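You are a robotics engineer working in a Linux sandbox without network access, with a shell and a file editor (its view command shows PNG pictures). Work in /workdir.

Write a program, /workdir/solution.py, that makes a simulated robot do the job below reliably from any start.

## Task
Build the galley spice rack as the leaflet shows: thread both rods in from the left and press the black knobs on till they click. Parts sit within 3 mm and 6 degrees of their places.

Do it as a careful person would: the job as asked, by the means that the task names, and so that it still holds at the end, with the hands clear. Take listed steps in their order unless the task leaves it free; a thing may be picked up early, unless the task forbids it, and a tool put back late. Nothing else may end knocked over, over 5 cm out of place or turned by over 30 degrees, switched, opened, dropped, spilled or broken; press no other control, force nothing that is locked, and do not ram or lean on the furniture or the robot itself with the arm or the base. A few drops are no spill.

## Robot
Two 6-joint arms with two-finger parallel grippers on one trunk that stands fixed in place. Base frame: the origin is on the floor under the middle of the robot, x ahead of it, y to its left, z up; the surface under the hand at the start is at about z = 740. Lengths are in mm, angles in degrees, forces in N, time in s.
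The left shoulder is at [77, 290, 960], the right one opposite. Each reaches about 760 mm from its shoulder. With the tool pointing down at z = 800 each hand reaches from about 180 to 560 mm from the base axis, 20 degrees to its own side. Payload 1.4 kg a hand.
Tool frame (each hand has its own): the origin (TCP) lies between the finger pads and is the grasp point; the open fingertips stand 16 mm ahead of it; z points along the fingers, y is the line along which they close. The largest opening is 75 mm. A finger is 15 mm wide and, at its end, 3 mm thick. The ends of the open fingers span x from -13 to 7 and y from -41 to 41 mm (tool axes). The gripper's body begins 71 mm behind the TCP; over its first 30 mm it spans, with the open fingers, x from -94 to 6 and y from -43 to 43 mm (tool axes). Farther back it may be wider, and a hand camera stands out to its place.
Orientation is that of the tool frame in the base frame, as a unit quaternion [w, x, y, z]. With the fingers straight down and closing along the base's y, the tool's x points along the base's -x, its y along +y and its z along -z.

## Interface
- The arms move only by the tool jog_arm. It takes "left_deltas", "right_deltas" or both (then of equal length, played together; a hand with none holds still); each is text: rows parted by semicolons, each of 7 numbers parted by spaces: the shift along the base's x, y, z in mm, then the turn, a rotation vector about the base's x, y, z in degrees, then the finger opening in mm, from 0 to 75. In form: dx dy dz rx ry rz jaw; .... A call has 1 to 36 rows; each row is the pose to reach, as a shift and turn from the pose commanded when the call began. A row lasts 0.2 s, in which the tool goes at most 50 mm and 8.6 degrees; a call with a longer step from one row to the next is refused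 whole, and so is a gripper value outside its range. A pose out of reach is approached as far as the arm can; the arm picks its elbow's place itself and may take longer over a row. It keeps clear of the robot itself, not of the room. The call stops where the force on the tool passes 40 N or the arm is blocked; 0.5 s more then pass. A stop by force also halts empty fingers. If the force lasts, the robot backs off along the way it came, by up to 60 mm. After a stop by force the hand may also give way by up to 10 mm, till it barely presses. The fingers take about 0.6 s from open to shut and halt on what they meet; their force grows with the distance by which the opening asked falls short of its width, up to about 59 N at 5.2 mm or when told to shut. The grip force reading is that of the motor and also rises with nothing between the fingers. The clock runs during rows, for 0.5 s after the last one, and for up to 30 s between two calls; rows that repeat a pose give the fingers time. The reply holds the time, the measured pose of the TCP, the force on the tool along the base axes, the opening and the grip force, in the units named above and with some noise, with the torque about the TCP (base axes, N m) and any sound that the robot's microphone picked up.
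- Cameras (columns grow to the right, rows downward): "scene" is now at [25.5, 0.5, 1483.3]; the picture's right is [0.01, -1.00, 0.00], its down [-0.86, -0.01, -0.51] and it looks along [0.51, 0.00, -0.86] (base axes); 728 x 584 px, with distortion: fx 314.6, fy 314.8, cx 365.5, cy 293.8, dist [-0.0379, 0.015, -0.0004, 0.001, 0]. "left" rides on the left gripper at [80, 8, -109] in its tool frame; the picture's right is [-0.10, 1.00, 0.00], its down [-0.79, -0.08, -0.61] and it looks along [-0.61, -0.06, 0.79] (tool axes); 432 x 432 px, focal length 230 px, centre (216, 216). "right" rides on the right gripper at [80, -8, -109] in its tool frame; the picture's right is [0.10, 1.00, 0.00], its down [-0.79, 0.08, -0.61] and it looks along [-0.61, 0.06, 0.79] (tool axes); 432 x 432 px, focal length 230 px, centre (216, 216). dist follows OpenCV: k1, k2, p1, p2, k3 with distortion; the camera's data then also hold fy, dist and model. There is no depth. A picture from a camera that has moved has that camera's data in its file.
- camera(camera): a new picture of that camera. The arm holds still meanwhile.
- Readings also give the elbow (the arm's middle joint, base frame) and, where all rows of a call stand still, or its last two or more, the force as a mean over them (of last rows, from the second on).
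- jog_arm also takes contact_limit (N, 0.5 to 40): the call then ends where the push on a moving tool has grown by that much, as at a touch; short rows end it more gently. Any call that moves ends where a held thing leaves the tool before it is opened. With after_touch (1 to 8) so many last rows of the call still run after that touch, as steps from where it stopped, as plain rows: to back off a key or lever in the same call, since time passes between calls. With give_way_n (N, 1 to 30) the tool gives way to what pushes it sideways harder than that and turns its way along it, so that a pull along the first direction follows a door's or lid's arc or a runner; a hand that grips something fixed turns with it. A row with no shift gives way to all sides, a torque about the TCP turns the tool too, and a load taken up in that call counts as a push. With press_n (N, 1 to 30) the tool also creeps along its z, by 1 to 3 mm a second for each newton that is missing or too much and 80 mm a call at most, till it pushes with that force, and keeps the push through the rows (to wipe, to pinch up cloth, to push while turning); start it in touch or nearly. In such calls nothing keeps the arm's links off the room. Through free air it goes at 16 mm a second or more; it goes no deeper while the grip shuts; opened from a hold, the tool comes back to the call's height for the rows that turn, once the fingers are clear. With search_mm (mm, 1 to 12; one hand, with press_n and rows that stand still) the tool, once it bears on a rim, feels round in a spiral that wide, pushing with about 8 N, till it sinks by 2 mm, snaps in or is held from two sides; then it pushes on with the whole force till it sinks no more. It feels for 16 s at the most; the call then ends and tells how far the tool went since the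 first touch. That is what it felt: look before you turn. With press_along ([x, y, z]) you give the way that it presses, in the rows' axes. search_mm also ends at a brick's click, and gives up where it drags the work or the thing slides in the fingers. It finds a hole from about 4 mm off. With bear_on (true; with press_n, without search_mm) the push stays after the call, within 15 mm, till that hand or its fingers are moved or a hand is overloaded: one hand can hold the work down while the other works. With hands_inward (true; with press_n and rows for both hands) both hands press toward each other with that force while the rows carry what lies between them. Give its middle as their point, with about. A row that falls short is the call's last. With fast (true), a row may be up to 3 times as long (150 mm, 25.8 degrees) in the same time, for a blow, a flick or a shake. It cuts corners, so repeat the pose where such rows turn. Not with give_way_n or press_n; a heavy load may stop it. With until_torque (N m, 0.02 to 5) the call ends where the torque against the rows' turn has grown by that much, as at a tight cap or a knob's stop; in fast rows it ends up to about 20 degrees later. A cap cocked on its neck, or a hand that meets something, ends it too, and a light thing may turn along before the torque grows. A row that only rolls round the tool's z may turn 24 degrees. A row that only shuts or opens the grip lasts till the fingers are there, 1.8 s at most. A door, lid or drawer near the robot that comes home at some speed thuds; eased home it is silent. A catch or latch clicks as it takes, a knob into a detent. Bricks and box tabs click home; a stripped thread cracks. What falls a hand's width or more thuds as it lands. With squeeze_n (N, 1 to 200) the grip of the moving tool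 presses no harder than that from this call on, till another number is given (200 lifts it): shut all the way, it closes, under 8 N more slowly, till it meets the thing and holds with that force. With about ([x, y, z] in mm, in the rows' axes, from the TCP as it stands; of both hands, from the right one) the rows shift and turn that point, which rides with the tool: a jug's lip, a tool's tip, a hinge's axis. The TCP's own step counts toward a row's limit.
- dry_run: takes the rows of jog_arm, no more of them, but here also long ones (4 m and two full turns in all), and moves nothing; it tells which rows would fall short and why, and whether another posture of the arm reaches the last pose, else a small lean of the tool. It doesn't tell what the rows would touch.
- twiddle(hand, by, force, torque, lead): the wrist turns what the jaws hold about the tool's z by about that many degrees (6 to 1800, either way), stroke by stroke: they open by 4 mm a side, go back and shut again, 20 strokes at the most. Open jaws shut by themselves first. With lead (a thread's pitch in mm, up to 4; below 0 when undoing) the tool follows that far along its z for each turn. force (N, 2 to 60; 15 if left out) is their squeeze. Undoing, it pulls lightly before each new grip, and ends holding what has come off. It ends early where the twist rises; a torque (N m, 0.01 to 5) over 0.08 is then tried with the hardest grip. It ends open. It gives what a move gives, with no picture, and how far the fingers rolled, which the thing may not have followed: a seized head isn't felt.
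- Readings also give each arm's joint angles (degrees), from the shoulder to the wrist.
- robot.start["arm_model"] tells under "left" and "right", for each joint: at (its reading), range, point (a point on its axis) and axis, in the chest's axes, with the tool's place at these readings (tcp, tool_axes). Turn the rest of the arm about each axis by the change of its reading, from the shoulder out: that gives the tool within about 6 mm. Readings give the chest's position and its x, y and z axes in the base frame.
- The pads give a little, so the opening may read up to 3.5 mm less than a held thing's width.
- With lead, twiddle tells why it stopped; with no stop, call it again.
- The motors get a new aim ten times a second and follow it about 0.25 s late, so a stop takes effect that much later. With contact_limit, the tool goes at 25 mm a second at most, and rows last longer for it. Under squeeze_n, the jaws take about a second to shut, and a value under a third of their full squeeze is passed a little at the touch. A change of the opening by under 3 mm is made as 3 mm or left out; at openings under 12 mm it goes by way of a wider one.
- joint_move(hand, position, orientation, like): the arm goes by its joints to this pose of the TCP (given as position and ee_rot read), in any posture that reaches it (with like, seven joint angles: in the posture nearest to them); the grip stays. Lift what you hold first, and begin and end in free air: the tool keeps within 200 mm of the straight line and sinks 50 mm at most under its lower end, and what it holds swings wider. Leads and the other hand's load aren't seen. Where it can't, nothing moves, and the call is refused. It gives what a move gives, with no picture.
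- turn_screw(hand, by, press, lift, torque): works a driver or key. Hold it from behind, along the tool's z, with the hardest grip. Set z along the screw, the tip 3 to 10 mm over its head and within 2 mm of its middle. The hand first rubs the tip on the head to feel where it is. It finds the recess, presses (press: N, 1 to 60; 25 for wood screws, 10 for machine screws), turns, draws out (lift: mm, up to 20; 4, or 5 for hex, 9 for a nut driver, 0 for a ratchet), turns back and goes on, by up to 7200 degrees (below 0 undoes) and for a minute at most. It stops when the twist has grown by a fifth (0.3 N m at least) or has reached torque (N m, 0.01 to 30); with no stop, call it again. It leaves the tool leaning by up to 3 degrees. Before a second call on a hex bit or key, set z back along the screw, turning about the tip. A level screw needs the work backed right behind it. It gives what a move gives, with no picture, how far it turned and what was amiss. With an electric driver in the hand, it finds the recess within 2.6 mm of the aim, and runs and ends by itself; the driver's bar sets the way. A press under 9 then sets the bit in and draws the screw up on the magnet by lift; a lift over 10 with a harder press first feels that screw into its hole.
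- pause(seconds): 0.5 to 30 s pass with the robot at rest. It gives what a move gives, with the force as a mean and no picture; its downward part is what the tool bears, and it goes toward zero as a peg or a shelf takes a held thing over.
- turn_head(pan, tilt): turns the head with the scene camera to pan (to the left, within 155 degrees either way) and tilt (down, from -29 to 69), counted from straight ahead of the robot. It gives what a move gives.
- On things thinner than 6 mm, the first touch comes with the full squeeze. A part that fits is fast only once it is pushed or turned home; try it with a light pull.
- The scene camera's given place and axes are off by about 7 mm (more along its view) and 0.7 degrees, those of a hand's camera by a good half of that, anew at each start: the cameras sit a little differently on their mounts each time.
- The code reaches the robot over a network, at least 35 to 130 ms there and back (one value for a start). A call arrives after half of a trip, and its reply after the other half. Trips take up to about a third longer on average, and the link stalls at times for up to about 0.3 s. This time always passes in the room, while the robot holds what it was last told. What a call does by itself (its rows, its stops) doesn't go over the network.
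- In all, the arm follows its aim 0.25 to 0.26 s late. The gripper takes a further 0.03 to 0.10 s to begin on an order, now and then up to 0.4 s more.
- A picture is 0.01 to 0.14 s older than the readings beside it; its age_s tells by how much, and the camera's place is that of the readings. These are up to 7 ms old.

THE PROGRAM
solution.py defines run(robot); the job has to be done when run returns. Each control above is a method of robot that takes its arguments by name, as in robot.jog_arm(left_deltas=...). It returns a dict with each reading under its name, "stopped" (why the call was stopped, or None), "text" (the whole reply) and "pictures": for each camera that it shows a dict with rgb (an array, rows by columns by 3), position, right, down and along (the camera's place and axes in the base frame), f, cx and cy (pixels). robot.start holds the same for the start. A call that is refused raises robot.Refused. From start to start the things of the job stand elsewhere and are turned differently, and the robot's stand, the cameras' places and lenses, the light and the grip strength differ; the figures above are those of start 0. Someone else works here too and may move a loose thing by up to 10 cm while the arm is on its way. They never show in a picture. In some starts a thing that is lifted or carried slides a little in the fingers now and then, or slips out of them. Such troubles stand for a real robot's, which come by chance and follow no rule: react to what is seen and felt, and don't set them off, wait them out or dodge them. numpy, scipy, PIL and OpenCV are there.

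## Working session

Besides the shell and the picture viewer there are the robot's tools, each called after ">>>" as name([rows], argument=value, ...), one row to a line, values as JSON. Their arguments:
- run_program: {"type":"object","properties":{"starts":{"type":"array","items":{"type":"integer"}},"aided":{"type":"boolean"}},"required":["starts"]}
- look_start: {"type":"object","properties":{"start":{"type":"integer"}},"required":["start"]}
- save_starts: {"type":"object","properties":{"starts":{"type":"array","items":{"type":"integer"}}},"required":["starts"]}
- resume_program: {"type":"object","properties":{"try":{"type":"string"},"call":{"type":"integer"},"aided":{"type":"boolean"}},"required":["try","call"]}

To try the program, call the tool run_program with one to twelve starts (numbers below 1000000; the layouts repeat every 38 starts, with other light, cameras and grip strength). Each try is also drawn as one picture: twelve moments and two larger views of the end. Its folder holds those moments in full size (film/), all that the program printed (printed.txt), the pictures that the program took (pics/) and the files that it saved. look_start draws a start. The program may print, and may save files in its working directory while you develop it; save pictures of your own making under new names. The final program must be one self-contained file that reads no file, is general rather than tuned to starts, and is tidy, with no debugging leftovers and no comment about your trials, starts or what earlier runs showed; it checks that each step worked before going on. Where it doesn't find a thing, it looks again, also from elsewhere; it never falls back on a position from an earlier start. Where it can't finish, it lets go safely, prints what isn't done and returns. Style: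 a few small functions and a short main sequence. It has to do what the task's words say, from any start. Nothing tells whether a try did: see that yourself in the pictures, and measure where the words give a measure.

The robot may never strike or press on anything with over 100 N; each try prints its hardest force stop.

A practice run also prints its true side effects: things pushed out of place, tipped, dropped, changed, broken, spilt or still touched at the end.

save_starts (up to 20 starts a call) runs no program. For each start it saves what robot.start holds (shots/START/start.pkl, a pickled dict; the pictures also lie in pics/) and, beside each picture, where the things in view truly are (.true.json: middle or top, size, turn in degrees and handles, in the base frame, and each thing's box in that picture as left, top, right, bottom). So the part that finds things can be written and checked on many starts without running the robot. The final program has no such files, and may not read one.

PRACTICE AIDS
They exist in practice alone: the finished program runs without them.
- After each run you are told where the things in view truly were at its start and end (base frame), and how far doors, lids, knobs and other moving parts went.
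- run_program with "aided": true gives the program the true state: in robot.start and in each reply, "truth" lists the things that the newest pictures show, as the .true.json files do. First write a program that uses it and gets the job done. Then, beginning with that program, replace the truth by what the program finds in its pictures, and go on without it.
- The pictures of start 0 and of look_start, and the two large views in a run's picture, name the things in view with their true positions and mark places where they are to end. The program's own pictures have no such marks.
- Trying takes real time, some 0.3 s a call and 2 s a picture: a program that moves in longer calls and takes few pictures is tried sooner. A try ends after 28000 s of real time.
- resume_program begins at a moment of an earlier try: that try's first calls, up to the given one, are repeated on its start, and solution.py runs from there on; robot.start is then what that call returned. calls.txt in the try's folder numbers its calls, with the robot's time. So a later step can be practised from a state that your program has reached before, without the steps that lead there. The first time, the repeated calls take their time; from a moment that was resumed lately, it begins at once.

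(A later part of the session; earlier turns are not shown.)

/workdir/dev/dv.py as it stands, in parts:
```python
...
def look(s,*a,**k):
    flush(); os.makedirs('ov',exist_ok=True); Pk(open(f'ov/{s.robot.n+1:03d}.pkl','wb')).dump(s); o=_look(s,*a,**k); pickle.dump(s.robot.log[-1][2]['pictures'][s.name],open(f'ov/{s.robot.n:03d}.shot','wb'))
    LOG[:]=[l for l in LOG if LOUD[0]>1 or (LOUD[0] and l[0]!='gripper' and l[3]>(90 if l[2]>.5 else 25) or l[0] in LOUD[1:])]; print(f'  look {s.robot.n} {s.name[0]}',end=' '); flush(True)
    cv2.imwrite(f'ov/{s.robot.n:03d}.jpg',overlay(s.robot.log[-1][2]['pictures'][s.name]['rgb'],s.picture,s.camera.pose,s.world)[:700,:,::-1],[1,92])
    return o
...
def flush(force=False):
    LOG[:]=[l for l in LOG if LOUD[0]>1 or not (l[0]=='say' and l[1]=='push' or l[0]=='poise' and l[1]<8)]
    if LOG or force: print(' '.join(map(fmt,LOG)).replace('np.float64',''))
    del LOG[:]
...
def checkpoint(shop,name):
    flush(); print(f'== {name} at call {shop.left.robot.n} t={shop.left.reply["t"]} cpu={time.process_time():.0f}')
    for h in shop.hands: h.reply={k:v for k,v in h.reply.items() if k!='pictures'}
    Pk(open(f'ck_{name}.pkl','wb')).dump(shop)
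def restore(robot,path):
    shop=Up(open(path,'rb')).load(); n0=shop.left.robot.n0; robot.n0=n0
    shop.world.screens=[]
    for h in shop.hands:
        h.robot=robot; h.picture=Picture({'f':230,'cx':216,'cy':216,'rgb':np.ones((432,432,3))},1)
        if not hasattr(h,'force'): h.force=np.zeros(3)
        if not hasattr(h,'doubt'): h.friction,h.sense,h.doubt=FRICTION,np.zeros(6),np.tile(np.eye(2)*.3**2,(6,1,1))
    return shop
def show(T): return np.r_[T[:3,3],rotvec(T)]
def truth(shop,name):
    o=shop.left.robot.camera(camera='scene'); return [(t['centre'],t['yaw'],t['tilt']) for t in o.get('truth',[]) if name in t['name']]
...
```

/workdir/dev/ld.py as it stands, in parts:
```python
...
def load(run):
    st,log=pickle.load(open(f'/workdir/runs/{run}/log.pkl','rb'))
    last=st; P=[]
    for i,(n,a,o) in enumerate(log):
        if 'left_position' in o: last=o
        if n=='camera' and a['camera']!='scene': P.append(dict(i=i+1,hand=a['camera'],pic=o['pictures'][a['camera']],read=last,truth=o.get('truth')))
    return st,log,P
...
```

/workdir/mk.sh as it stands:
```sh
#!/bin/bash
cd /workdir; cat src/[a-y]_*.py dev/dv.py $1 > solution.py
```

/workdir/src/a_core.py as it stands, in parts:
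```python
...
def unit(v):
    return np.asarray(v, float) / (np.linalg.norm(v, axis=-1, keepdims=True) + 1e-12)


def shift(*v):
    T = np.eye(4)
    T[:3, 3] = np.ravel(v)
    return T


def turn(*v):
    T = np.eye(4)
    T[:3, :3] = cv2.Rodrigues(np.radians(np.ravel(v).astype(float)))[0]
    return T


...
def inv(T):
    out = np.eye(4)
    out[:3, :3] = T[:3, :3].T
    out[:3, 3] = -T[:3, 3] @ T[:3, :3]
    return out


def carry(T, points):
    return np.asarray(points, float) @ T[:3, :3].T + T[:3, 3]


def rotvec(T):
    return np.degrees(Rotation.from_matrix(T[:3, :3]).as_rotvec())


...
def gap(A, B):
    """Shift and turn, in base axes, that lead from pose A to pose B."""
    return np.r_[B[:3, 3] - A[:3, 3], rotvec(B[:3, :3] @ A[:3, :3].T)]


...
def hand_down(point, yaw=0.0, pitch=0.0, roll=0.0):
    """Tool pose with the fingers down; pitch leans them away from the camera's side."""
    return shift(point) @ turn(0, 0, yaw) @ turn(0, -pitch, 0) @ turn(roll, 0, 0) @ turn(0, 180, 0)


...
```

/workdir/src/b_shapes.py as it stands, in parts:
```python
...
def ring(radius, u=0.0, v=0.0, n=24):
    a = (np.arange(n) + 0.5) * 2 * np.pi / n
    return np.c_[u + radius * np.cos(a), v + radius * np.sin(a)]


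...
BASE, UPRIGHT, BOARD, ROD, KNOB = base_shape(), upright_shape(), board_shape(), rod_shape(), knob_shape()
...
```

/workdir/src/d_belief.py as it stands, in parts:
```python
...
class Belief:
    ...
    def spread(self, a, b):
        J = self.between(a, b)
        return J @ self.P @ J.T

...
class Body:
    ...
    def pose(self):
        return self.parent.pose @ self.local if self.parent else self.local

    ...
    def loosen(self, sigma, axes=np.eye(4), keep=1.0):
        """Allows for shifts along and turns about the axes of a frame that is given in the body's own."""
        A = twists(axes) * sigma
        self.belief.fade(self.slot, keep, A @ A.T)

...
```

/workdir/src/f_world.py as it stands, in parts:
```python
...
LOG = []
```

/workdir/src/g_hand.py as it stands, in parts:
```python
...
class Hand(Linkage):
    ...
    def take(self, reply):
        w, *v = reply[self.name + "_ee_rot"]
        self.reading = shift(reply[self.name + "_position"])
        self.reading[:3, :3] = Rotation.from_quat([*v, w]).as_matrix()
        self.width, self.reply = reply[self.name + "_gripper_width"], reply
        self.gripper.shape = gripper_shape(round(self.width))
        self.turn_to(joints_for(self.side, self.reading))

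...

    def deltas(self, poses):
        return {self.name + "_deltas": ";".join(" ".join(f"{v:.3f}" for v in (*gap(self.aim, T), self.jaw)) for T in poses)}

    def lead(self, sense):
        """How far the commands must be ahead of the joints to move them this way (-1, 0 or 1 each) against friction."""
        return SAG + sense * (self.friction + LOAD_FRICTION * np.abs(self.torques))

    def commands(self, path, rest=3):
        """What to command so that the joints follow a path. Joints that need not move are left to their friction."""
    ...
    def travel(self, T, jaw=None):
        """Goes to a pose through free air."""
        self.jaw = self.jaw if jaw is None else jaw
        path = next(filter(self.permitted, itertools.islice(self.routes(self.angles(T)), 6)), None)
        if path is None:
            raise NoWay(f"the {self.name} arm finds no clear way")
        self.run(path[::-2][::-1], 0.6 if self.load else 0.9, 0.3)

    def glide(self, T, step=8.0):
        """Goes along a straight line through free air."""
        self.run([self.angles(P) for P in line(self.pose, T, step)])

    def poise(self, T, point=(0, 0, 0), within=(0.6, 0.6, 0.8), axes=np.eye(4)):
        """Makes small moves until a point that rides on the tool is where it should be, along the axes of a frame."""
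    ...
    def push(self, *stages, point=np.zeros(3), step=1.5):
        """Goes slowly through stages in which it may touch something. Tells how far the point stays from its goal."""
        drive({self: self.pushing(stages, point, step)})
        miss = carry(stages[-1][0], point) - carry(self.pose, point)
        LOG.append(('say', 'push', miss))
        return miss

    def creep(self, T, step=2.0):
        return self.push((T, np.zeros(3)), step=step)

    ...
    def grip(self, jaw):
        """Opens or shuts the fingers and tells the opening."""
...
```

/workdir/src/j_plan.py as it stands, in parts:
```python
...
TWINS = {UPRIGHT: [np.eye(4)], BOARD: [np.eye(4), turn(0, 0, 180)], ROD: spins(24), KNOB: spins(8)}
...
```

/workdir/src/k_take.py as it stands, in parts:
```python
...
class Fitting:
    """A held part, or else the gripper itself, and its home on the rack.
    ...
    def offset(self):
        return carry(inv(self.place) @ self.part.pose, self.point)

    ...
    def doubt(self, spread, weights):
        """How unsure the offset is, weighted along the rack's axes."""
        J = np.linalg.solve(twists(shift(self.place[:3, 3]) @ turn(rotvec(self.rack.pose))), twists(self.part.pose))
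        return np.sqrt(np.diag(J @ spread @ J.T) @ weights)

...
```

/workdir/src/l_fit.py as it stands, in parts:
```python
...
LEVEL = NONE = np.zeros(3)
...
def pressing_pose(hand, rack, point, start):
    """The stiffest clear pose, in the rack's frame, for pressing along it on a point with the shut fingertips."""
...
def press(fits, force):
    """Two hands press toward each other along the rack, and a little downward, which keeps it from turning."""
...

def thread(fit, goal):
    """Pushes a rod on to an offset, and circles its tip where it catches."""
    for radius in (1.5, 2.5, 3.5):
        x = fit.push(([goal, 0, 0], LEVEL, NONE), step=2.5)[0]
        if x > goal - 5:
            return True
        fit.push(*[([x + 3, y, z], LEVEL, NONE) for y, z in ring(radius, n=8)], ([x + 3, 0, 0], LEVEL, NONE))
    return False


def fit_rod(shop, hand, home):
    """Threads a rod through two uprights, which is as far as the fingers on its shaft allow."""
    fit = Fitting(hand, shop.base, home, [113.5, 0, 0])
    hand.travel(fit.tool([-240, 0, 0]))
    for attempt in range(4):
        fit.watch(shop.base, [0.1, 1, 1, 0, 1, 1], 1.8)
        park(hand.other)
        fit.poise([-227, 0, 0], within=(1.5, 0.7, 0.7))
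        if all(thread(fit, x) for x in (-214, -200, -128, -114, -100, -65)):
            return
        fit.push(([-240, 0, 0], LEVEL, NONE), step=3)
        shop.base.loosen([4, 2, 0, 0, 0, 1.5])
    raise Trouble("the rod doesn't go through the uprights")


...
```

```bash
cd /workdir && cat > dev/e14.py <<'EOF'
def extra(r): return [l for l in r['text'].split('\n') if not l.startswith(('left','right','t:','chest','head'))]
def main(robot):
    shop=restore(robot,'/workdir/runs/053_start0/ck_knobU.pkl'); L,R=shop.hands; LOUD[:]=[0]; z=77.3
    for h,x,jaw in ((L,-102.5,26),(R,111.5,46)):
        G=hand_down([x,-29,z+4.8+16],90,0)
        h.travel(shift(0,0,45)@shop.base.pose@G,jaw); h.look(); h.poise(shift(0,0,25)@shop.base.pose@G); h.look()
        h.glide(shift(0,0,4)@shop.base.pose@G,3); h.poise(shift(0,0,4)@shop.base.pose@G)
        print(h.creep(shift(0,0,-1)@shop.base.pose@G))
    checkpoint(shop,'pinch')
    print(L.grip(0)); R.jaw=0
    for F in (5,10,14,18,22,26,30,35,40,45,50,58):
        r=robot.jog_arm(**R.deltas([R.aim]*3),squeeze_n=F); R.take(r); L.take(r)
        print(F,R.width,r['right_grip_force'],L.width,extra(r))
        if extra(r): break
    R.look(); print(truth(shop,'end knob'),truth(shop,'guard'),truth(shop,'base'))
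EOF
./mk.sh dev/e14.py
```

```text
(no output)
```

>>> resume_program(try="053_start0", call=369, aided=true)

```text
start 0: the program ran to its end; ended at 1015 s after 37 calls; force stops 0; side effects: sr upright1 is still touched; sr upright3 is still touched; sr rail2 is still touched; sr knob2 is still touched; picture: runs/054_start0/film.png
truly, at the start (base frame, mm): spice rack base middle [385.0, 5.0, 749.0], turned 62.0 degrees; rack upright middle [469.0, 289.0, 797.0], turned -104.0 degrees; rack upright middle [457.0, 239.0, 797.0], turned -104.0 degrees; rack upright middle [444.0, 188.0, 797.0], turned -104.0 degrees; rack back board middle [598.0, 96.0, 788.0], turned -89.0 degrees; guard rail rod middle [559.0, -191.0, 761.0], turned -72.0 degrees; guard rail rod middle [605.0, -177.0, 761.0], turned -72.0 degrees; rail end knob middle [353.0, -186.0, 750.0], turned 58.0 degrees; rail end knob middle [393.0, -256.0, 750.0], turned 80.0 degrees; upright holder middle [450.0, 241.0, 751.0], turned -104.0 degrees; rail rest middle [581.0, -182.0, 751.0], turned -72.0 degrees; back board holder middle [598.0, 96.0, 752.0], turned -89.0 degrees; power outlet middle [515.0, 380.0, 760.0], turned -90.0 degrees; battery gauge middle [430.0, 440.0, 759.0], turned -90.0 degrees; charging outlet middle [515.0, 450.0, 760.0], turned -90.0 degrees; dimmer knob middle [590.0, 380.0, 750.0], turned -90.0 degrees
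truly, at the end (base frame, mm): spice rack base middle [277.0, 1.0, 749.0], turned -90.0 degrees; rack upright middle [278.0, 102.0, 793.0], turned -90.0 degrees; rack upright middle [278.0, 1.0, 792.0], turned -90.0 degrees; rack upright middle [277.0, -99.0, 793.0], turned -90.0 degrees; rack back board middle [306.0, 1.0, 801.0], turned -90.0 degrees; guard rail rod middle [250.0, -1.0, 785.0], turned 180.0 degrees; guard rail rod middle [249.0, -1.0, 817.0], turned 180.0 degrees; rail end knob middle [353.0, -186.0, 750.0], turned 58.0 degrees; rail end knob middle [249.0, -114.0, 817.0], turned 180.0 degrees; upright holder middle [449.0, 241.0, 751.0], turned -105.0 degrees; rail rest middle [581.0, -181.0, 751.0], turned -72.0 degrees; back board holder middle [607.0, 98.0, 752.0], turned -82.0 degrees; power outlet middle [515.0, 380.0, 760.0], turned -90.0 degrees; dimmer knob middle [590.0, 380.0, 750.0], turned -90.0 degrees
  look 372 l 
  look 376 l 
[ 1.34 -1.06 -1.02]
  look 381 r 
  look 384 r 
[ 0.12 -0.09 -1.27]
== pinch at call 389 t=989.7 cpu=3
14.0
5 28.9 7.2 14.0 []
10 28.9 7.5 14.0 []
14 28.6 16.6 14.0 []
18 28.6 16.6 14.0 []
22 28.6 17.3 14.0 []
26 28.6 22.9 14.0 []
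30 28.3 28.7 14.0 []
35 28.3 35.1 14.0 []
40 28.3 35.4 14.0 []
45 28.3 34.9 14.0 []
50 28.1 47.0 14.0 []
58 28.1 58.9 14.0 []
  look 403 r 
[([353.0, -186.0, 750.0], 58.0, 90), ([249.0, -114.0, 817.0], 180.0, 90)] [([250.0, -1.0, 785.0], 180.0, 90), ([249.0, -1.0, 817.0], 180.0, 90)] [([277.0, 1.0, 749.0], -90.0, 0)]
```

```bash
cd /workdir && python3 -c "
import pickle,glob,collections,re
c=collections.Counter(); keys=collections.Counter()
for f in sorted(glob.glob('runs/*/log.pkl')):
    try: s,log=pickle.load(open(f,'rb'))
    except Exception as e: print(f,e); continue
    for n,k,o in log:
        for kk in o: keys[kk]+=1
        for l in o['text'].split('\n'):
            if not l.startswith(('left_','right_','t:','chest','head','left joints','right joints')): c[re.sub(r'[-0-9.]+','#',l)[:70]]+=1
for l,n in c.most_common(60): print(n,l)
print([k for k in keys if not k.startswith(('left_','right_'))])
"
```

```text
636 taken
23 left hand out of reach, approached as far as the arm can: row # (row #
13 every row is in reach
4 right hand out of reach, approached as far as the arm can: row # (row 
4 the left tool went since the first touch: [#, #, #]
2 the left forearm leant on something, up to # N
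2 left hand would fall short: row # (row #: joint # at its end (# is at 
2 left hand would fall short: row #, # (row #: joint # at its end (# is 
1 stops so far: #
1 stopped in row # (left hand): the arm was blocked; the commanded pose 
1 stops so far: #, the hardest at # N
1 stopped in row # (right hand): the force on the tool passed its limit 
1 left hand would fall short: row #, #, # (row #: joint # at its end (# 
1 left hand would fall short: row #, #, #, # (row #: joint # at its end 
['stopped', 'text', 't', "right joints allow a turn about the tool's z of", 'chest position', 'chest axes', 'head pan, tilt', 'truth', 'pictures', 'taken', 'right hand out of reach, approached as far as the arm can', "left joints allow a turn about the tool's z of", 'left hand out of reach, approached as far as the arm can', 'the left tool went since the first touch', 'the left forearm leant on something, up to 17 N', 'the left forearm leant on something, up to 26 N', 'stops so far', 'stopped in row 6 (left hand)', 'every row is in reach', 'stopped in row 34 (right hand)', 'left hand would fall short']
```

View /workdir/runs/054_start0/film.png

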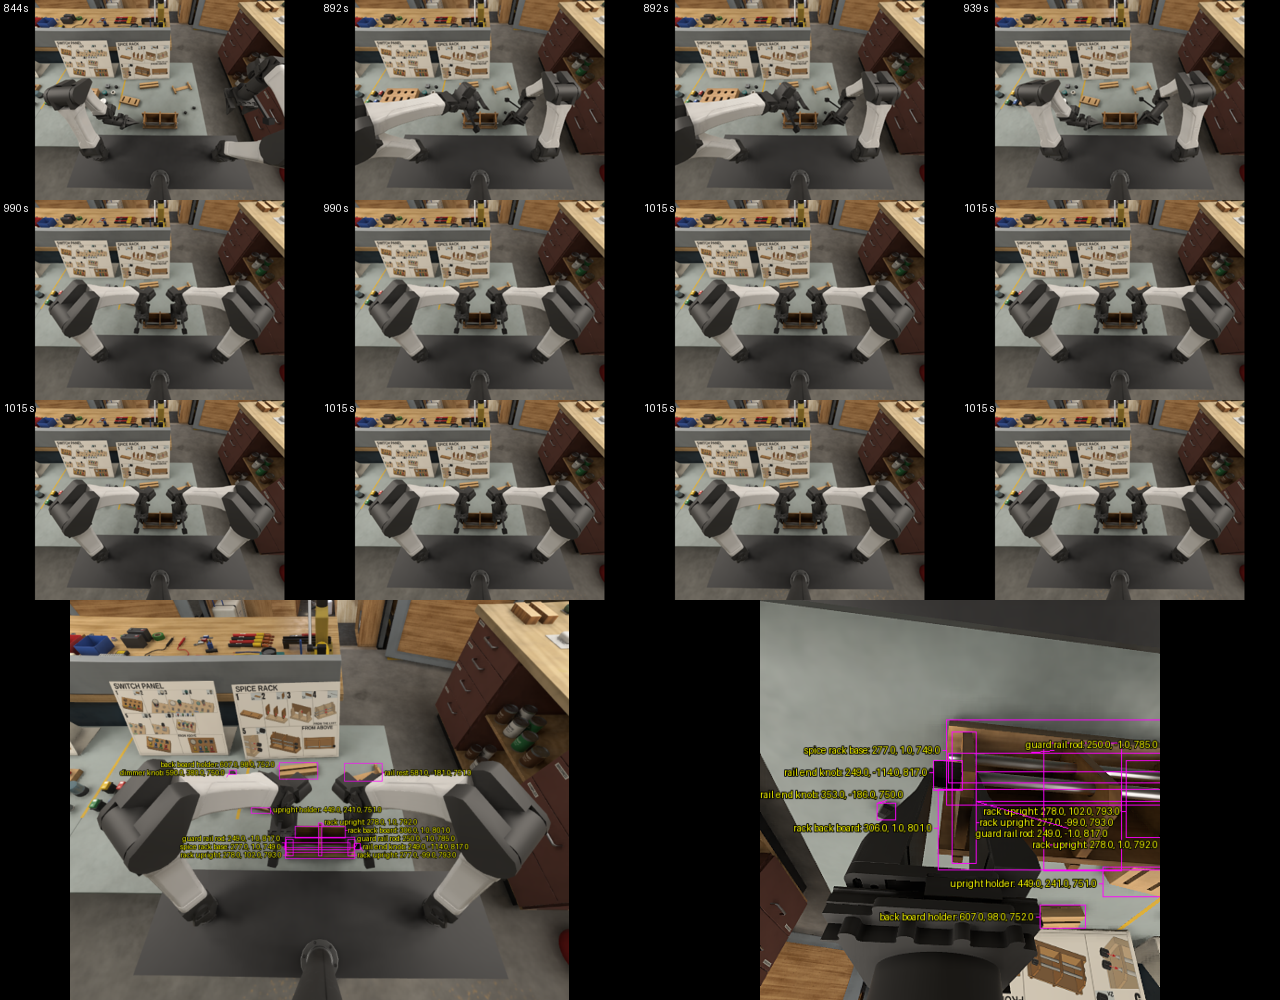

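```bash
cd /workdir && cat > dev/e15.py <<'EOF'
def tr(shop):
    o=shop.left.robot.camera(camera='scene')['truth']; print('  ',[(t['name'][-4:],t['centre']) for t in o if any(k in t['name'] for k in ('end knob','guard','base'))])
def pull(shop,z):
    L,R=shop.hands; G=hand_down([120,-28,z],180,35)@shift(2,0,-11); B=lambda: shop.base.pose
    R.travel(B()@G@shift(0,0,-45),38); R.look(); R.glide(B()@G,4); R.poise(B()@G); print('w',R.grip(0)); tr(shop)
    for x in (6,14,24): print(R.creep(B()@shift(x,0,0)@G),R.reply['right_wrist_force']); tr(shop)
def main(robot):
    shop=restore(robot,'/workdir/runs/053_start0/ck_knobU.pkl'); L,R=shop.hands; LOUD[:]=[0]
    pull(shop,77.3)
EOF
./mk.sh dev/e15.py
```

```text
(no output)
```

>>> resume_program(try="053_start0", call=369, aided=true)

```text
start 0: the program ran to its end; ended at 952 s after 6 calls; force stops 0; side effects: none; picture: runs/055_start0/film.png
truly, at the start (base frame, mm): spice rack base middle [385.0, 5.0, 749.0], turned 62.0 degrees; rack upright middle [469.0, 289.0, 797.0], turned -104.0 degrees; rack upright middle [457.0, 239.0, 797.0], turned -104.0 degrees; rack upright middle [444.0, 188.0, 797.0], turned -104.0 degrees; rack back board middle [598.0, 96.0, 788.0], turned -89.0 degrees; guard rail rod middle [559.0, -191.0, 761.0], turned -72.0 degrees; guard rail rod middle [605.0, -177.0, 761.0], turned -72.0 degrees; rail end knob middle [353.0, -186.0, 750.0], turned 58.0 degrees; rail end knob middle [393.0, -256.0, 750.0], turned 80.0 degrees; upright holder middle [450.0, 241.0, 751.0], turned -104.0 degrees; rail rest middle [581.0, -182.0, 751.0], turned -72.0 degrees; back board holder middle [598.0, 96.0, 752.0], turned -89.0 degrees; power outlet middle [515.0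, 380.0, 760.0], turned -90.0 degrees; battery gauge middle [430.0, 440.0, 759.0], turned -90.0 degrees; charging outlet middle [515.0, 450.0, 760.0], turned -90.0 degrees; dimmer knob middle [590.0, 380.0, 750.0], turned -90.0 degrees
truly, at the end (base frame, mm): spice rack base middle [277.0, 1.0, 749.0], turned -90.0 degrees; rack upright middle [278.0, 101.0, 792.0], turned -90.0 degrees; rack upright middle [278.0, 1.0, 792.0], turned -90.0 degrees; rack upright middle [278.0, -99.0, 792.0], turned -90.0 degrees; rack back board middle [306.0, 1.0, 801.0], turned -90.0 degrees; guard rail rod middle [250.0, -2.0, 785.0], turned 180.0 degrees; guard rail rod middle [250.0, -2.0, 817.0], turned 180.0 degrees; rail end knob middle [353.0, -186.0, 750.0], turned 58.0 degrees; rail end knob middle [250.0, -116.0, 817.0], turned 180.0 degrees; upright holder middle [449.0, 241.0, 751.0], turned -105.0 degrees; rail rest middle [581.0, -181.0, 751.0], turned -72.0 degrees; battery gauge middle [430.0, 440.0, 759.0], turned -90.0 degrees; power outlet middle [515.0, 380.0, 760.0], turned -90.0 degrees; back board holder middle [607.0, 98.0, 752.0], turned -82.0 degrees; charging outlet middle [515.0, 450.0, 760.0], turned -90.0 degrees; dimmer knob middle [590.0, 380.0, 750.0], turned -90.0 degrees
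   SOUND 370 right hand would fall short: row 21, 22, 23 (row 21: joint 6 at its end (1 is at the shoulder); short by 7.0 mm and 145.0 degrees; another posture of 
   SOUND 371 right hand would fall short: row 19, 20, 21, 22, 23 (row 19: joint 6 at its end (1 is at the shoulder); short by 3.0 mm and 142.0 degrees; another pos
   SOUND 372 right hand would fall short: row 20, 21, 22, 23, 24 (row 20: joint 6 at its end (1 is at the shoulder); short by 6.0 mm and 149.0 degrees; another pos
   SOUND 373 right hand would fall short: row 16, 17, 18, 19 (row 16: joint 4 at its end (1 is at the shoulder); short by 5.0 mm and 169.0 degrees; another posture
   SOUND 374 right hand would fall short: row 19, 20, 21, 22 (row 19: joint 4 at its end (1 is at the shoulder); short by 26.0 mm and 214.0 degrees; another postur
   SOUND 375 right hand would fall short: row 12 (row 12: joint 4 at its end (1 is at the shoulder); short by 20.0 mm and 309.0 degrees; another posture of the arm
Traceback (most recent call last):
  File "solution.py", line 1860, in run
    try: main(robot)
         ~~~~^^^^^^^
  File "solution.py", line 1875, in main
    pull(shop,77.3)
    ~~~~^^^^^^^^^^^
  File "solution.py", line 1871, in pull
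    R.travel(B()@G@shift(0,0,-45),38); R.look(); R.glide(B()@G,4); R.poise(B()@G); print('w',R.grip(0)); tr(shop)
    ~~~~~~~~^^^^^^^^^^^^^^^^^^^^^^^^^
  File "solution.py", line 1074, in travel
    raise NoWay(f"the {self.name} arm finds no clear way")
<run_path>.NoWay: the right arm finds no clear way
```

```bash
cd /workdir && python3 - <<'EOF'
import re
s=open('src/g_hand.py').read()
old=s[s.index("    def deltas(self, poses):"):s.index("    def lead(self, sense):")]
new='''    def deltas(self, poses):
        rows = np.array([gap(self.aim, T) for T in poses])
        for last, row in zip(rows, rows[1:]):
            if np.linalg.norm(row[3:] - last[3:]) > 180:
                row[3:] -= 360 * unit(row[3:])
        return {self.name + "_deltas": ";".join(" ".join(f"{v:.3f}" for v in (*row, self.jaw)) for row in rows)}

'''
open('src/g_hand.py','w').write(s.replace(old,new))
EOF
sed -i 's/hand_down(\[120,-28,z\],180,35)/hand_down([120,-28,z],0,-35)/' dev/e15.py; ./mk.sh dev/e15.py
```

```text
(no output)
```

>>> resume_program(try="053_start0", call=369, aided=true)

```text
start 0: the program ran to its end; ended at 969 s after 14 calls; force stops 0; side effects: sr knob2 is still touched; picture: runs/056_start0/film.png
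truly, at the start (base frame, mm): spice rack base middle [385.0, 5.0, 749.0], turned 62.0 degrees; rack upright middle [469.0, 289.0, 797.0], turned -104.0 degrees; rack upright middle [457.0, 239.0, 797.0], turned -104.0 degrees; rack upright middle [444.0, 188.0, 797.0], turned -104.0 degrees; rack back board middle [598.0, 96.0, 788.0], turned -89.0 degrees; guard rail rod middle [559.0, -191.0, 761.0], turned -72.0 degrees; guard rail rod middle [605.0, -177.0, 761.0], turned -72.0 degrees; rail end knob middle [353.0, -186.0, 750.0], turned 58.0 degrees; rail end knob middle [393.0, -256.0, 750.0], turned 80.0 degrees; upright holder middle [450.0, 241.0, 751.0], turned -104.0 degrees; rail rest middle [581.0, -182.0, 751.0], turned -72.0 degrees; back board holder middle [598.0, 96.0, 752.0], turned -89.0 degrees; power outlet middle [515.0, 380.0, 760.0], turned -90.0 degrees; battery gauge middle [430.0, 440.0, 759.0], turned -90.0 degrees; charging outlet middle [515.0, 450.0, 760.0], turned -90.0 degrees; dimmer knob middle [590.0, 380.0, 750.0], turned -90.0 degrees
truly, at the end (base frame, mm): spice rack base middle [277.0, 1.0, 749.0], turned -90.0 degrees; rack upright middle [278.0, 101.0, 792.0], turned -90.0 degrees; rack upright middle [278.0, 1.0, 792.0], turned -90.0 degrees; rack upright middle [277.0, -99.0, 792.0], turned -90.0 degrees; rack back board middle [306.0, 1.0, 801.0], turned -90.0 degrees; guard rail rod middle [250.0, -2.0, 785.0], turned 180.0 degrees; guard rail rod middle [250.0, -2.0, 817.0], turned 180.0 degrees; rail end knob middle [353.0, -186.0, 750.0], turned 58.0 degrees; rail end knob middle [246.0, -138.0, 815.0], turned -179.0 degrees; upright holder middle [449.0, 241.0, 751.0], turned -105.0 degrees; rail rest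 middle [581.0, -181.0, 751.0], turned -72.0 degrees; battery gauge middle [430.0, 440.0, 759.0], turned -90.0 degrees; power outlet middle [515.0, 380.0, 760.0], turned -90.0 degrees; back board holder middle [607.0, 98.0, 752.0], turned -82.0 degrees; charging outlet middle [515.0, 450.0, 760.0], turned -90.0 degrees; dimmer knob middle [590.0, 380.0, 750.0], turned -90.0 degrees
  look 372 r 
w 18.2
   [('base', [277.0, 1.0, 749.0]), (' rod', [250.0, -2.0, 785.0]), (' rod', [250.0, -2.0, 817.0]), ('knob', [353.0, -186.0, 750.0]), ('knob', [249.0, -116.0, 817.0])]
[-0.63 -2.4  -0.44] [1.2, 2.7, -2.8]
   [('base', [277.0, 1.0, 749.0]), (' rod', [250.0, -2.0, 785.0]), (' rod', [250.0, -2.0, 817.0]), ('knob', [353.0, -186.0, 750.0]), ('knob', [248.0, -119.0, 817.0])]
[3.65 0.03 0.96] [-0.7, 1.6, -1.2]
   [('base', [277.0, 1.0, 749.0]), (' rod', [250.0, -2.0, 785.0]), (' rod', [250.0, -2.0, 817.0]), ('knob', [353.0, -186.0, 750.0]), ('knob', [244.0, -129.0, 816.0])]
[ 1.29 -1.35  1.87] [-3.4, 2.8, 0.1]
   [('base', [277.0, 1.0, 749.0]), (' rod', [250.0, -2.0, 785.0]), (' rod', [250.0, -2.0, 817.0]), ('knob', [353.0, -186.0, 750.0]), ('knob', [246.0, -138.0, 815.0])]
```

```bash
cd /workdir && cat > dev/e16.py <<'EOF'
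def extra(r): return [l for l in r['text'].split('\n') if not l.startswith(('left','right','t:','chest','head'))]
def tr(shop):
    flush(); o=shop.left.robot.camera(camera='scene')['truth']; print('  ',[(t['name'][-4:],t['centre']) for t in o if any(k in t['name'] for k in ('end knob','guard','base')) and t['centre'][2]<800 and t['centre'][0]<330])
def main(robot):
    shop=restore(robot,'/workdir/runs/052_start0/ck_knob3.pkl'); L,R=shop.hands; LOUD[:]=[0]; z=45.3
    fits=[]
    for h,p in ((L,[-109.5,-28,z]),(R,[126,-28,z])):
        G=pressing_pose(h,shop.base,np.array(p),0 if h is L else 4); fits.append(Fitting(h,shop.base,G,carry(inv(G),p)))
    back,fit=fits
    for F in (5,10,14,17,20,0): print(extra(press(fits,F)),end=''); flush()
    tr(shop); fit.push(([25,0,5],LEVEL,NONE),step=4); back.push(([-20,0,0],LEVEL,NONE),step=4)
    G=hand_down([120,-28,z],0,-35)@shift(2,0,-11); B=lambda: shop.base.pose
    R.travel(B()@G@shift(0,0,-45),38); R.look(); R.glide(B()@G,4); R.poise(B()@G); print('w',R.grip(0)); tr(shop)
    for x in (8,20): print(R.creep(B()@shift(x,0,0)@G),R.reply['right_wrist_force']); tr(shop)
EOF
./mk.sh dev/e16.py
```

```text
(no output)
```

>>> resume_program(try="052_start0", call=381, aided=true)

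```text
start 0: the program ran to its end; ended at 1008 s after 20 calls; force stops 0; side effects: sr knob2 is still touched; picture: runs/057_start0/film.png
truly, at the start (base frame, mm): spice rack base middle [385.0, 5.0, 749.0], turned 62.0 degrees; rack upright middle [469.0, 289.0, 797.0], turned -104.0 degrees; rack upright middle [457.0, 239.0, 797.0], turned -104.0 degrees; rack upright middle [444.0, 188.0, 797.0], turned -104.0 degrees; rack back board middle [598.0, 96.0, 788.0], turned -89.0 degrees; guard rail rod middle [559.0, -191.0, 761.0], turned -72.0 degrees; guard rail rod middle [605.0, -177.0, 761.0], turned -72.0 degrees; rail end knob middle [353.0, -186.0, 750.0], turned 58.0 degrees; rail end knob middle [393.0, -256.0, 750.0], turned 80.0 degrees; upright holder middle [450.0, 241.0, 751.0], turned -104.0 degrees; rail rest middle [581.0, -182.0, 751.0], turned -72.0 degrees; back board holder middle [598.0, 96.0, 752.0], turned -89.0 degrees; power outlet middle [515.0, 380.0, 760.0], turned -90.0 degrees; battery gauge middle [430.0, 440.0, 759.0], turned -90.0 degrees; charging outlet middle [515.0, 450.0, 760.0], turned -90.0 degrees; dimmer knob middle [590.0, 380.0, 750.0], turned -90.0 degrees
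truly, at the end (base frame, mm): spice rack base middle [273.0, -16.0, 749.0], turned -89.0 degrees; rack upright middle [271.0, 83.0, 793.0], turned -88.0 degrees; rack upright middle [274.0, -16.0, 792.0], turned -89.0 degrees; rack upright middle [276.0, -116.0, 793.0], turned -89.0 degrees; rack back board middle [302.0, -16.0, 801.0], turned -89.0 degrees; guard rail rod middle [245.0, -20.0, 786.0], turned -179.0 degrees; guard rail rod middle [246.0, -20.0, 818.0], turned -179.0 degrees; rail end knob middle [353.0, -186.0, 750.0], turned 58.0 degrees; rail end knob middle [248.0, -133.0, 786.0], turned -179.0 degrees; upright holder middle [449.0, 241.0, 751.0], turned -105.0 degrees; rail rest middle [581.0, -181.0, 751.0], turned -72.0 degrees; power outlet middle [515.0, 380.0, 760.0], turned -90.0 degrees; back board holder middle [607.0, 98.0, 752.0], turned -82.0 degrees; charging outlet middle [515.0, 450.0, 760.0], turned -90.0 degrees; dimmer knob middle [590.0, 380.0, 750.0], turned -90.0 degrees
[][press 5 [0.5 1.7 0.5] [ 1.8 -1.1  0.8] [ 0.3  6.2 -1. ] [-1.  -3.5 -0.9]]
[][press 10 [ 1.2  0.4 -2.1] [ 1.5 -1.6  1.4] [ 0.  12.2 -3.5] [-0.2 -6.1 -1.4]]
[][press 14 [ 1.5  0.1 -1.8] [ 1.2 -0.4  1.1] [ 1.6 13.2 -2.8] [ -1.1 -11.9  -0.5]]
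   SOUND 385 heard: snap
['heard: snap'][press 17 [ 2.1 -3.6 -1.3] [-0.2 -2.4 -0. ] [ 2.8 16.3 -4.4] [ -0.5 -16.   -1.2]]
[][press 20 [ 2.9  0.2 -1.2] [-0.1  0.1 -1.6] [-1.6 18.9 -2.8] [ -1.4 -18.3  -3.6]]
[][press 0 [ 1.1 -0.8 -3.2] [ 1.6 -0.2 -2.8] [-0.9  3.2 -0.6] [-2.7 -1.   0.7]]
   [('base', [277.0, 0.0, 749.0]), (' rod', [251.0, -4.0, 785.0]), ('knob', [252.0, -117.0, 785.0])]
[at [24.5 -0.2  5. ] [ 0.4 -0.3 -0.1]] [at [-17.7  -0.8  -1. ] [-0.5 -0.2 -0.3]]
  look 393 r 
w 18.2
   [('base', [277.0, 0.0, 749.0]), (' rod', [250.0, -4.0, 785.0]), ('knob', [250.0, -117.0, 785.0])]
[-1.25 -3.03  0.28] [-4.1, 4.2, 3.3]
   [('base', [276.0, -3.0, 749.0]), (' rod', [248.0, -7.0, 786.0]), ('knob', [250.0, -120.0, 785.0])]
[ 0.51 -2.05 -0.32] [-0.7, 4.7, -3.2]
   [('base', [273.0, -16.0, 749.0]), (' rod', [245.0, -20.0, 786.0]), ('knob', [248.0, -133.0, 786.0])]
```

```bash
cd /workdir
cat > dev/e17.py <<'EOF'
def extra(r): return [l for l in r['text'].split('\n') if not l.startswith(('left','right','t:','chest','head'))]
def tr(shop):
    flush(); o=shop.left.robot.camera(camera='scene')['truth']; print('  ',[(t['name'][-4:],t['centre'],t['yaw'],t['tilt']) for t in o if any(k in t['name'] for k in ('end knob','guard','base')) and t['centre'][2]<800 and t['centre'][0]<330])
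def main(robot):
    shop=restore(robot,'/workdir/runs/047_start0/ck_knob1.pkl'); L,R=shop.hands; LOUD[:]=[0]; z=45.3
    P=inv(shop.base.pose)@R.load.pose; home=max((shift(116,-28,z)@turn(0,0,180)@t for t in TWINS[KNOB]),key=lambda H:np.trace(H[:3,:3].T@P[:3,:3]))
    fit=Fitting(R,shop.base,home,[10,0,0])
    G=inv(shop.base.pose)@L.pose; back=Fitting(L,shop.base,G,carry(inv(G),[-109.5,-28,z])); print(show(G),back.point)
    fit.poise([15,0,0],within=(1.5,.6,.6))
    for x in (9,4,0): fit.push(([x,0,0],LEVEL,NONE))
    for F in (5,10,13,16,19,22,25,28,31):
        press([back,fit],F); LOG.append(('say',rotvec(inv(shop.base.pose@home)@R.load.pose))); flush()
        if max(np.abs(f.offset[1:]).max() for f in (back,fit))>8 or L.reply['stopped']: break
    tr(shop); press([back,fit],0); tr(shop)
EOF
./mk.sh dev/e17.py
```

```text
(no output)
```

>>> resume_program(try="047_start0", call=346, aided=true)

```text
start 0: the program crashed; ended at 927 s after 7 calls; force stops 0; side effects: sr rail1 is still touched; sr knob2 is still touched; picture: runs/058_start0/film.png
truly, at the start (base frame, mm): spice rack base middle [385.0, 5.0, 749.0], turned 62.0 degrees; rack upright middle [469.0, 289.0, 797.0], turned -104.0 degrees; rack upright middle [457.0, 239.0, 797.0], turned -104.0 degrees; rack upright middle [444.0, 188.0, 797.0], turned -104.0 degrees; rack back board middle [598.0, 96.0, 788.0], turned -89.0 degrees; guard rail rod middle [559.0, -191.0, 761.0], turned -72.0 degrees; guard rail rod middle [605.0, -177.0, 761.0], turned -72.0 degrees; rail end knob middle [353.0, -186.0, 750.0], turned 58.0 degrees; rail end knob middle [393.0, -256.0, 750.0], turned 80.0 degrees; upright holder middle [450.0, 241.0, 751.0], turned -104.0 degrees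; rail rest middle [581.0, -182.0, 751.0], turned -72.0 degrees; back board holder middle [598.0, 96.0, 752.0], turned -89.0 degrees; power outlet middle [515.0, 380.0, 760.0], turned -90.0 degrees; battery gauge middle [430.0, 440.0, 759.0], turned -90.0 degrees; charging outlet middle [515.0, 450.0, 760.0], turned -90.0 degrees; dimmer knob middle [590.0, 380.0, 750.0], turned -90.0 degrees
truly, at the end (base frame, mm): spice rack base middle [277.0, 1.0, 749.0], turned -90.0 degrees; rack upright middle [278.0, 101.0, 793.0], turned -90.0 degrees; rack upright middle [278.0, 1.0, 792.0], turned -90.0 degrees; rack upright middle [278.0, -99.0, 793.0], turned -90.0 degrees; rack back board middle [306.0, 1.0, 801.0], turned -90.0 degrees; guard rail rod middle [250.0, -2.0, 786.0], turned -180.0 degrees; guard rail rod middle [250.0, -2.0, 817.0], turned -180.0 degrees; rail end knob middle [353.0, -186.0, 750.0], turned 58.0 degrees; rail end knob middle [250.0, -117.0, 787.0], turned 179.0 degrees; upright holder middle [449.0, 241.0, 751.0], turned -105.0 degrees; rail rest middle [581.0, -181.0, 751.0], turned -72.0 degrees; battery gauge middle [430.0, 440.0, 759.0], turned -90.0 degrees; back board holder middle [607.0, 98.0, 752.0], turned -82.0 degrees; power outlet middle [515.0, 380.0, 760.0], turned -90.0 degrees; charging outlet middle [515.0, 450.0, 760.0], turned -90.0 degrees; dimmer knob middle [590.0, 380.0, 750.0], turned -90.0 degrees
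[-128.53  -28.16   49.52 -156.06   20.34  -72.77] [ 8.67 -2.39 17.3 ]
Traceback (most recent call last):
  File "solution.py", line 1864, in run
    try: main(robot)
         ~~~~^^^^^^^
  File "solution.py", line 1882, in main
    press([back,fit],F); LOG.append(('say',rotvec(inv(shop.base.pose@home)@R.load.pose))); flush()
                                                                                           ~~~~~^^
  File "solution.py", line 1833, in flush
    LOG[:]=[l for l in LOG if LOUD[0]>1 or not (l[0]=='say' and l[1]=='push' or l[0]=='poise' and l[1]<8)]
                                                                ^^^^^^^^^^^^
ValueError: The truth value of an array with more than one element is ambiguous. Use a.any() or a.all()

During handling of the above exception, another exception occurred:

Traceback (most recent call last):
  File "solution.py", line 1865, in run
    except Exception: flush(); print(traceback.format_exc())
                      ~~~~~^^
  File "solution.py", line 1833, in flush
    LOG[:]=[l for l in LOG if LOUD[0]>1 or not (l[0]=='say' and l[1]=='push' or l[0]=='poise' and l[1]<8)]
                                                                ^^^^^^^^^^^^
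ValueError: The truth value of an array with more than one element is ambiguous. Use a.any() or a.all()

During handling of the above exception, another exception occurred:

Traceback (most recent call last):
  File "solution.py", line 1866, in run
    finally: flush(); robot.save()
             ~~~~~^^
  File "solution.py", line 1833, in flush
    LOG[:]=[l for l in LOG if LOUD[0]>1 or not (l[0]=='say' and l[1]=='push' or l[0]=='poise' and l[1]<8)]
                                                                ^^^^^^^^^^^^
ValueError: The truth value of an array with more than one element is ambiguous. Use a.any() or a.all()
```

```bash
cd /workdir && sed -i "s/LOG.append(('say',rotvec/LOG.append(('say','rot',rotvec/" dev/e17.py && ./mk.sh dev/e17.py
```

```text
(no output)
```

>>> resume_program(try="047_start0", call=346, aided=true)

```text
start 0: the program ran to its end; ended at 948 s after 20 calls; force stops 0; side effects: sr rail1 is still touched; sr knob2 is still touched; picture: runs/059_start0/film.png
truly, at the start (base frame, mm): spice rack base middle [385.0, 5.0, 749.0], turned 62.0 degrees; rack upright middle [469.0, 289.0, 797.0], turned -104.0 degrees; rack upright middle [457.0, 239.0, 797.0], turned -104.0 degrees; rack upright middle [444.0, 188.0, 797.0], turned -104.0 degrees; rack back board middle [598.0, 96.0, 788.0], turned -89.0 degrees; guard rail rod middle [559.0, -191.0, 761.0], turned -72.0 degrees; guard rail rod middle [605.0, -177.0, 761.0], turned -72.0 degrees; rail end knob middle [353.0, -186.0, 750.0], turned 58.0 degrees; rail end knob middle [393.0, -256.0, 750.0], turned 80.0 degrees; upright holder middle [450.0, 241.0, 751.0], turned -104.0 degrees; rail rest middle [581.0, -182.0, 751.0], turned -72.0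 degrees; back board holder middle [598.0, 96.0, 752.0], turned -89.0 degrees; power outlet middle [515.0, 380.0, 760.0], turned -90.0 degrees; battery gauge middle [430.0, 440.0, 759.0], turned -90.0 degrees; charging outlet middle [515.0, 450.0, 760.0], turned -90.0 degrees; dimmer knob middle [590.0, 380.0, 750.0], turned -90.0 degrees
truly, at the end (base frame, mm): spice rack base middle [277.0, 1.0, 749.0], turned -90.0 degrees; rack upright middle [278.0, 101.0, 792.0], turned -90.0 degrees; rack upright middle [278.0, 1.0, 792.0], turned -90.0 degrees; rack upright middle [278.0, -99.0, 792.0], turned -90.0 degrees; rack back board middle [306.0, 1.0, 801.0], turned -90.0 degrees; guard rail rod middle [250.0, 0.0, 785.0], turned -180.0 degrees; guard rail rod middle [250.0, -2.0, 817.0], turned 180.0 degrees; rail end knob middle [353.0, -186.0, 750.0], turned 58.0 degrees; rail end knob middle [247.0, -124.0, 785.0], turned -180.0 degrees; upright holder middle [449.0, 241.0, 751.0], turned -105.0 degrees; rail rest middle [581.0, -181.0, 751.0], turned -72.0 degrees; battery gauge middle [430.0, 440.0, 759.0], turned -90.0 degrees; back board holder middle [607.0, 98.0, 752.0], turned -82.0 degrees; power outlet middle [515.0, 380.0, 760.0], turned -90.0 degrees; charging outlet middle [515.0, 450.0, 760.0], turned -90.0 degrees; dimmer knob middle [590.0, 380.0, 750.0], turned -90.0 degrees
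[-128.53  -28.16   49.52 -156.06   20.34  -72.77] [ 8.67 -2.39 17.3 ]
[at [11.6  0.9  0.2] [ 0.4 -0.1 -0.5]] [at [ 9.2 -2.7  0.5] [ 1.1 -0.1 -0.8]] [at [ 8.  -2.1  0.1] [ 1.4  0.2 -1. ]] [press 5 [-0.6  3.9  0.1] [ 8.3 -0.7  0.6] [ 2.2  4.7 -0.3] [-3.3 -3.6  0.8]] [rot [0.2  0.16 0.08]]
[press 10 [-0.2 -0.6 -0.1] [ 7.8 -0.8  0.9] [0.8 8.1 4.2] [-0.6 -9.4 -0.1]] [rot [0.18 0.01 0.14]]
[press 13 [0.2 0.7 0. ] [ 7.6 -0.7  1.1] [-0.6 12.   2.9] [ -0.9 -10.3   0.6]] [rot [0.18 0.01 0.14]]
[press 16 [ 0.2 -1.2 -0.2] [ 7.3 -0.8  1.4] [-1.6 15.4 -0.5] [ -2.7 -12.9   1.4]] [rot [ 0.25 -0.04  0.28]]
[press 19 [0.6 2.7 0.1] [ 6.8 -0.9  1.6] [ 0.2 17.3  2.6] [  2.1 -17.   -1.8]] [rot [ 0.29 -0.1   0.13]]
[press 22 [0.8 1.7 0.4] [ 6.7 -1.1  1.2] [ 0.9 20.7  2. ] [ -1.4 -19.7   4.3]] [rot [ 0.29 -0.1   0.13]]
[press 25 [ 0.8 -0.1 -1.6] [ 6.3 -0.8  1.4] [ 0.2 22.8  2.8] [ -0.7 -22.4   1.4]] [rot [ 0.29 -0.23  0.28]]
[press 28 [ 1.  -2.3 -1.4] [ 5.9 -0.6  1.5] [-1.8 23.7 -6.2] [ -0.6 -26.8  -0.3]] [rot [ 0.15 -0.26  0.34]]
[press 31 [ 0.9 -1.3 -1. ] [5.2 0.4 1.3] [-0.1 26.6 -4.3] [  0.6 -29.   -0.7]] [rot [-0.   -0.42  0.36]]
   [('base', [277.0, 1.0, 749.0], -90.0, 0), (' rod', [250.0, 0.0, 785.0], -180.0, 90), ('knob', [247.0, -124.0, 785.0], -180.0, 89)]
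[press 0 [-1.1  0.1 -3. ] [ 8.5 -1.2  0.1] [-0.4  0.7 -1.8] [-0.8 -2.2 -0.3]]
   [('base', [277.0, 1.0, 749.0], -90.0, 0), (' rod', [250.0, 0.0, 785.0], -180.0, 90), ('knob', [247.0, -124.0, 785.0], -180.0, 89)]
```

```bash
cd /workdir && python3 - <<'EOF'
s=open('src/l_fit.py').read()
old=s[s.index("def thread(fit, goal):"):s.index("def fit_rod(")]
new='''def thread(fit, goal):
    """Pushes a rod or a knob on along the rack to an offset, and circles where it catches."""
    way = fit.hand.side
    for radius in (1.5, 2.5, 3.5, None):
        x = fit.push(([goal, 0, 0], LEVEL, NONE), step=2.5)[0]
        if (goal - x) * way < 5 or radius is None:
            return (goal - x) * way < 5
        fit.push(*[([x + 3 * way, y, z], LEVEL, NONE) for y, z in ring(radius, n=8)], ([x + 3 * way, 0, 0], LEVEL, NONE))


'''
open('src/l_fit.py','w').write(s.replace(old,new))
EOF
cat > dev/e17.py <<'EOF'
def tr(shop):
    flush(); o=shop.left.robot.camera(camera='scene')['truth']; print('  ',[(t['name'][-4:],t['centre']) for t in o if any(k in t['name'] for k in ('end knob','guard','base')) and t['centre'][2]<800 and t['centre'][0]<330])
def main(robot):
    shop=restore(robot,'/workdir/runs/047_start0/ck_knob1.pkl'); L,R=shop.hands; LOUD[:]=[1,'knob']; z=45.3
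    P=inv(shop.base.pose)@R.load.pose; home=max((shift(116,-28,z)@turn(0,0,180)@t for t in TWINS[KNOB]),key=lambda H:np.trace(H[:3,:3].T@P[:3,:3]))
    fit=Fitting(R,shop.base,home,[10,0,0])
    G=inv(shop.base.pose)@L.pose; back=Fitting(L,shop.base,G,carry(inv(G),[-109.5,-28,z]))
    for k in range(5):
        back.push(([1,0,0],LEVEL,NONE)); fit.poise([19,0,0],within=(3,2,2)); shop.base.loosen([1,1,0,0,0,.5]); a=fit.offset; R.look(); print('look moved',fit.offset-a, fit.doubt(shop.world.spread(shop.base,R.load),[0,1,0,0,0,0]),fit.doubt(shop.world.spread(shop.base,R.load),[0,0,1,0,0,0]))
        fit.poise([15,0,0],within=(1.5,.6,.6))
        ok=thread(fit,1); tr(shop)
        if k<4: fit.push(([19,0,0],LEVEL,NONE),step=3); del LOG[:]
    for F in (5,10,13,16,19,22,25,28,31):
        t=press([back,fit],F)['text']; flush()
        if 'snap' in t or max(np.abs(f.offset[1:]).max() for f in (back,fit))>8 or L.reply['stopped']: break
    press([back,fit],0); tr(shop)
EOF
./mk.sh dev/e17.py
```

```text
(no output)
```

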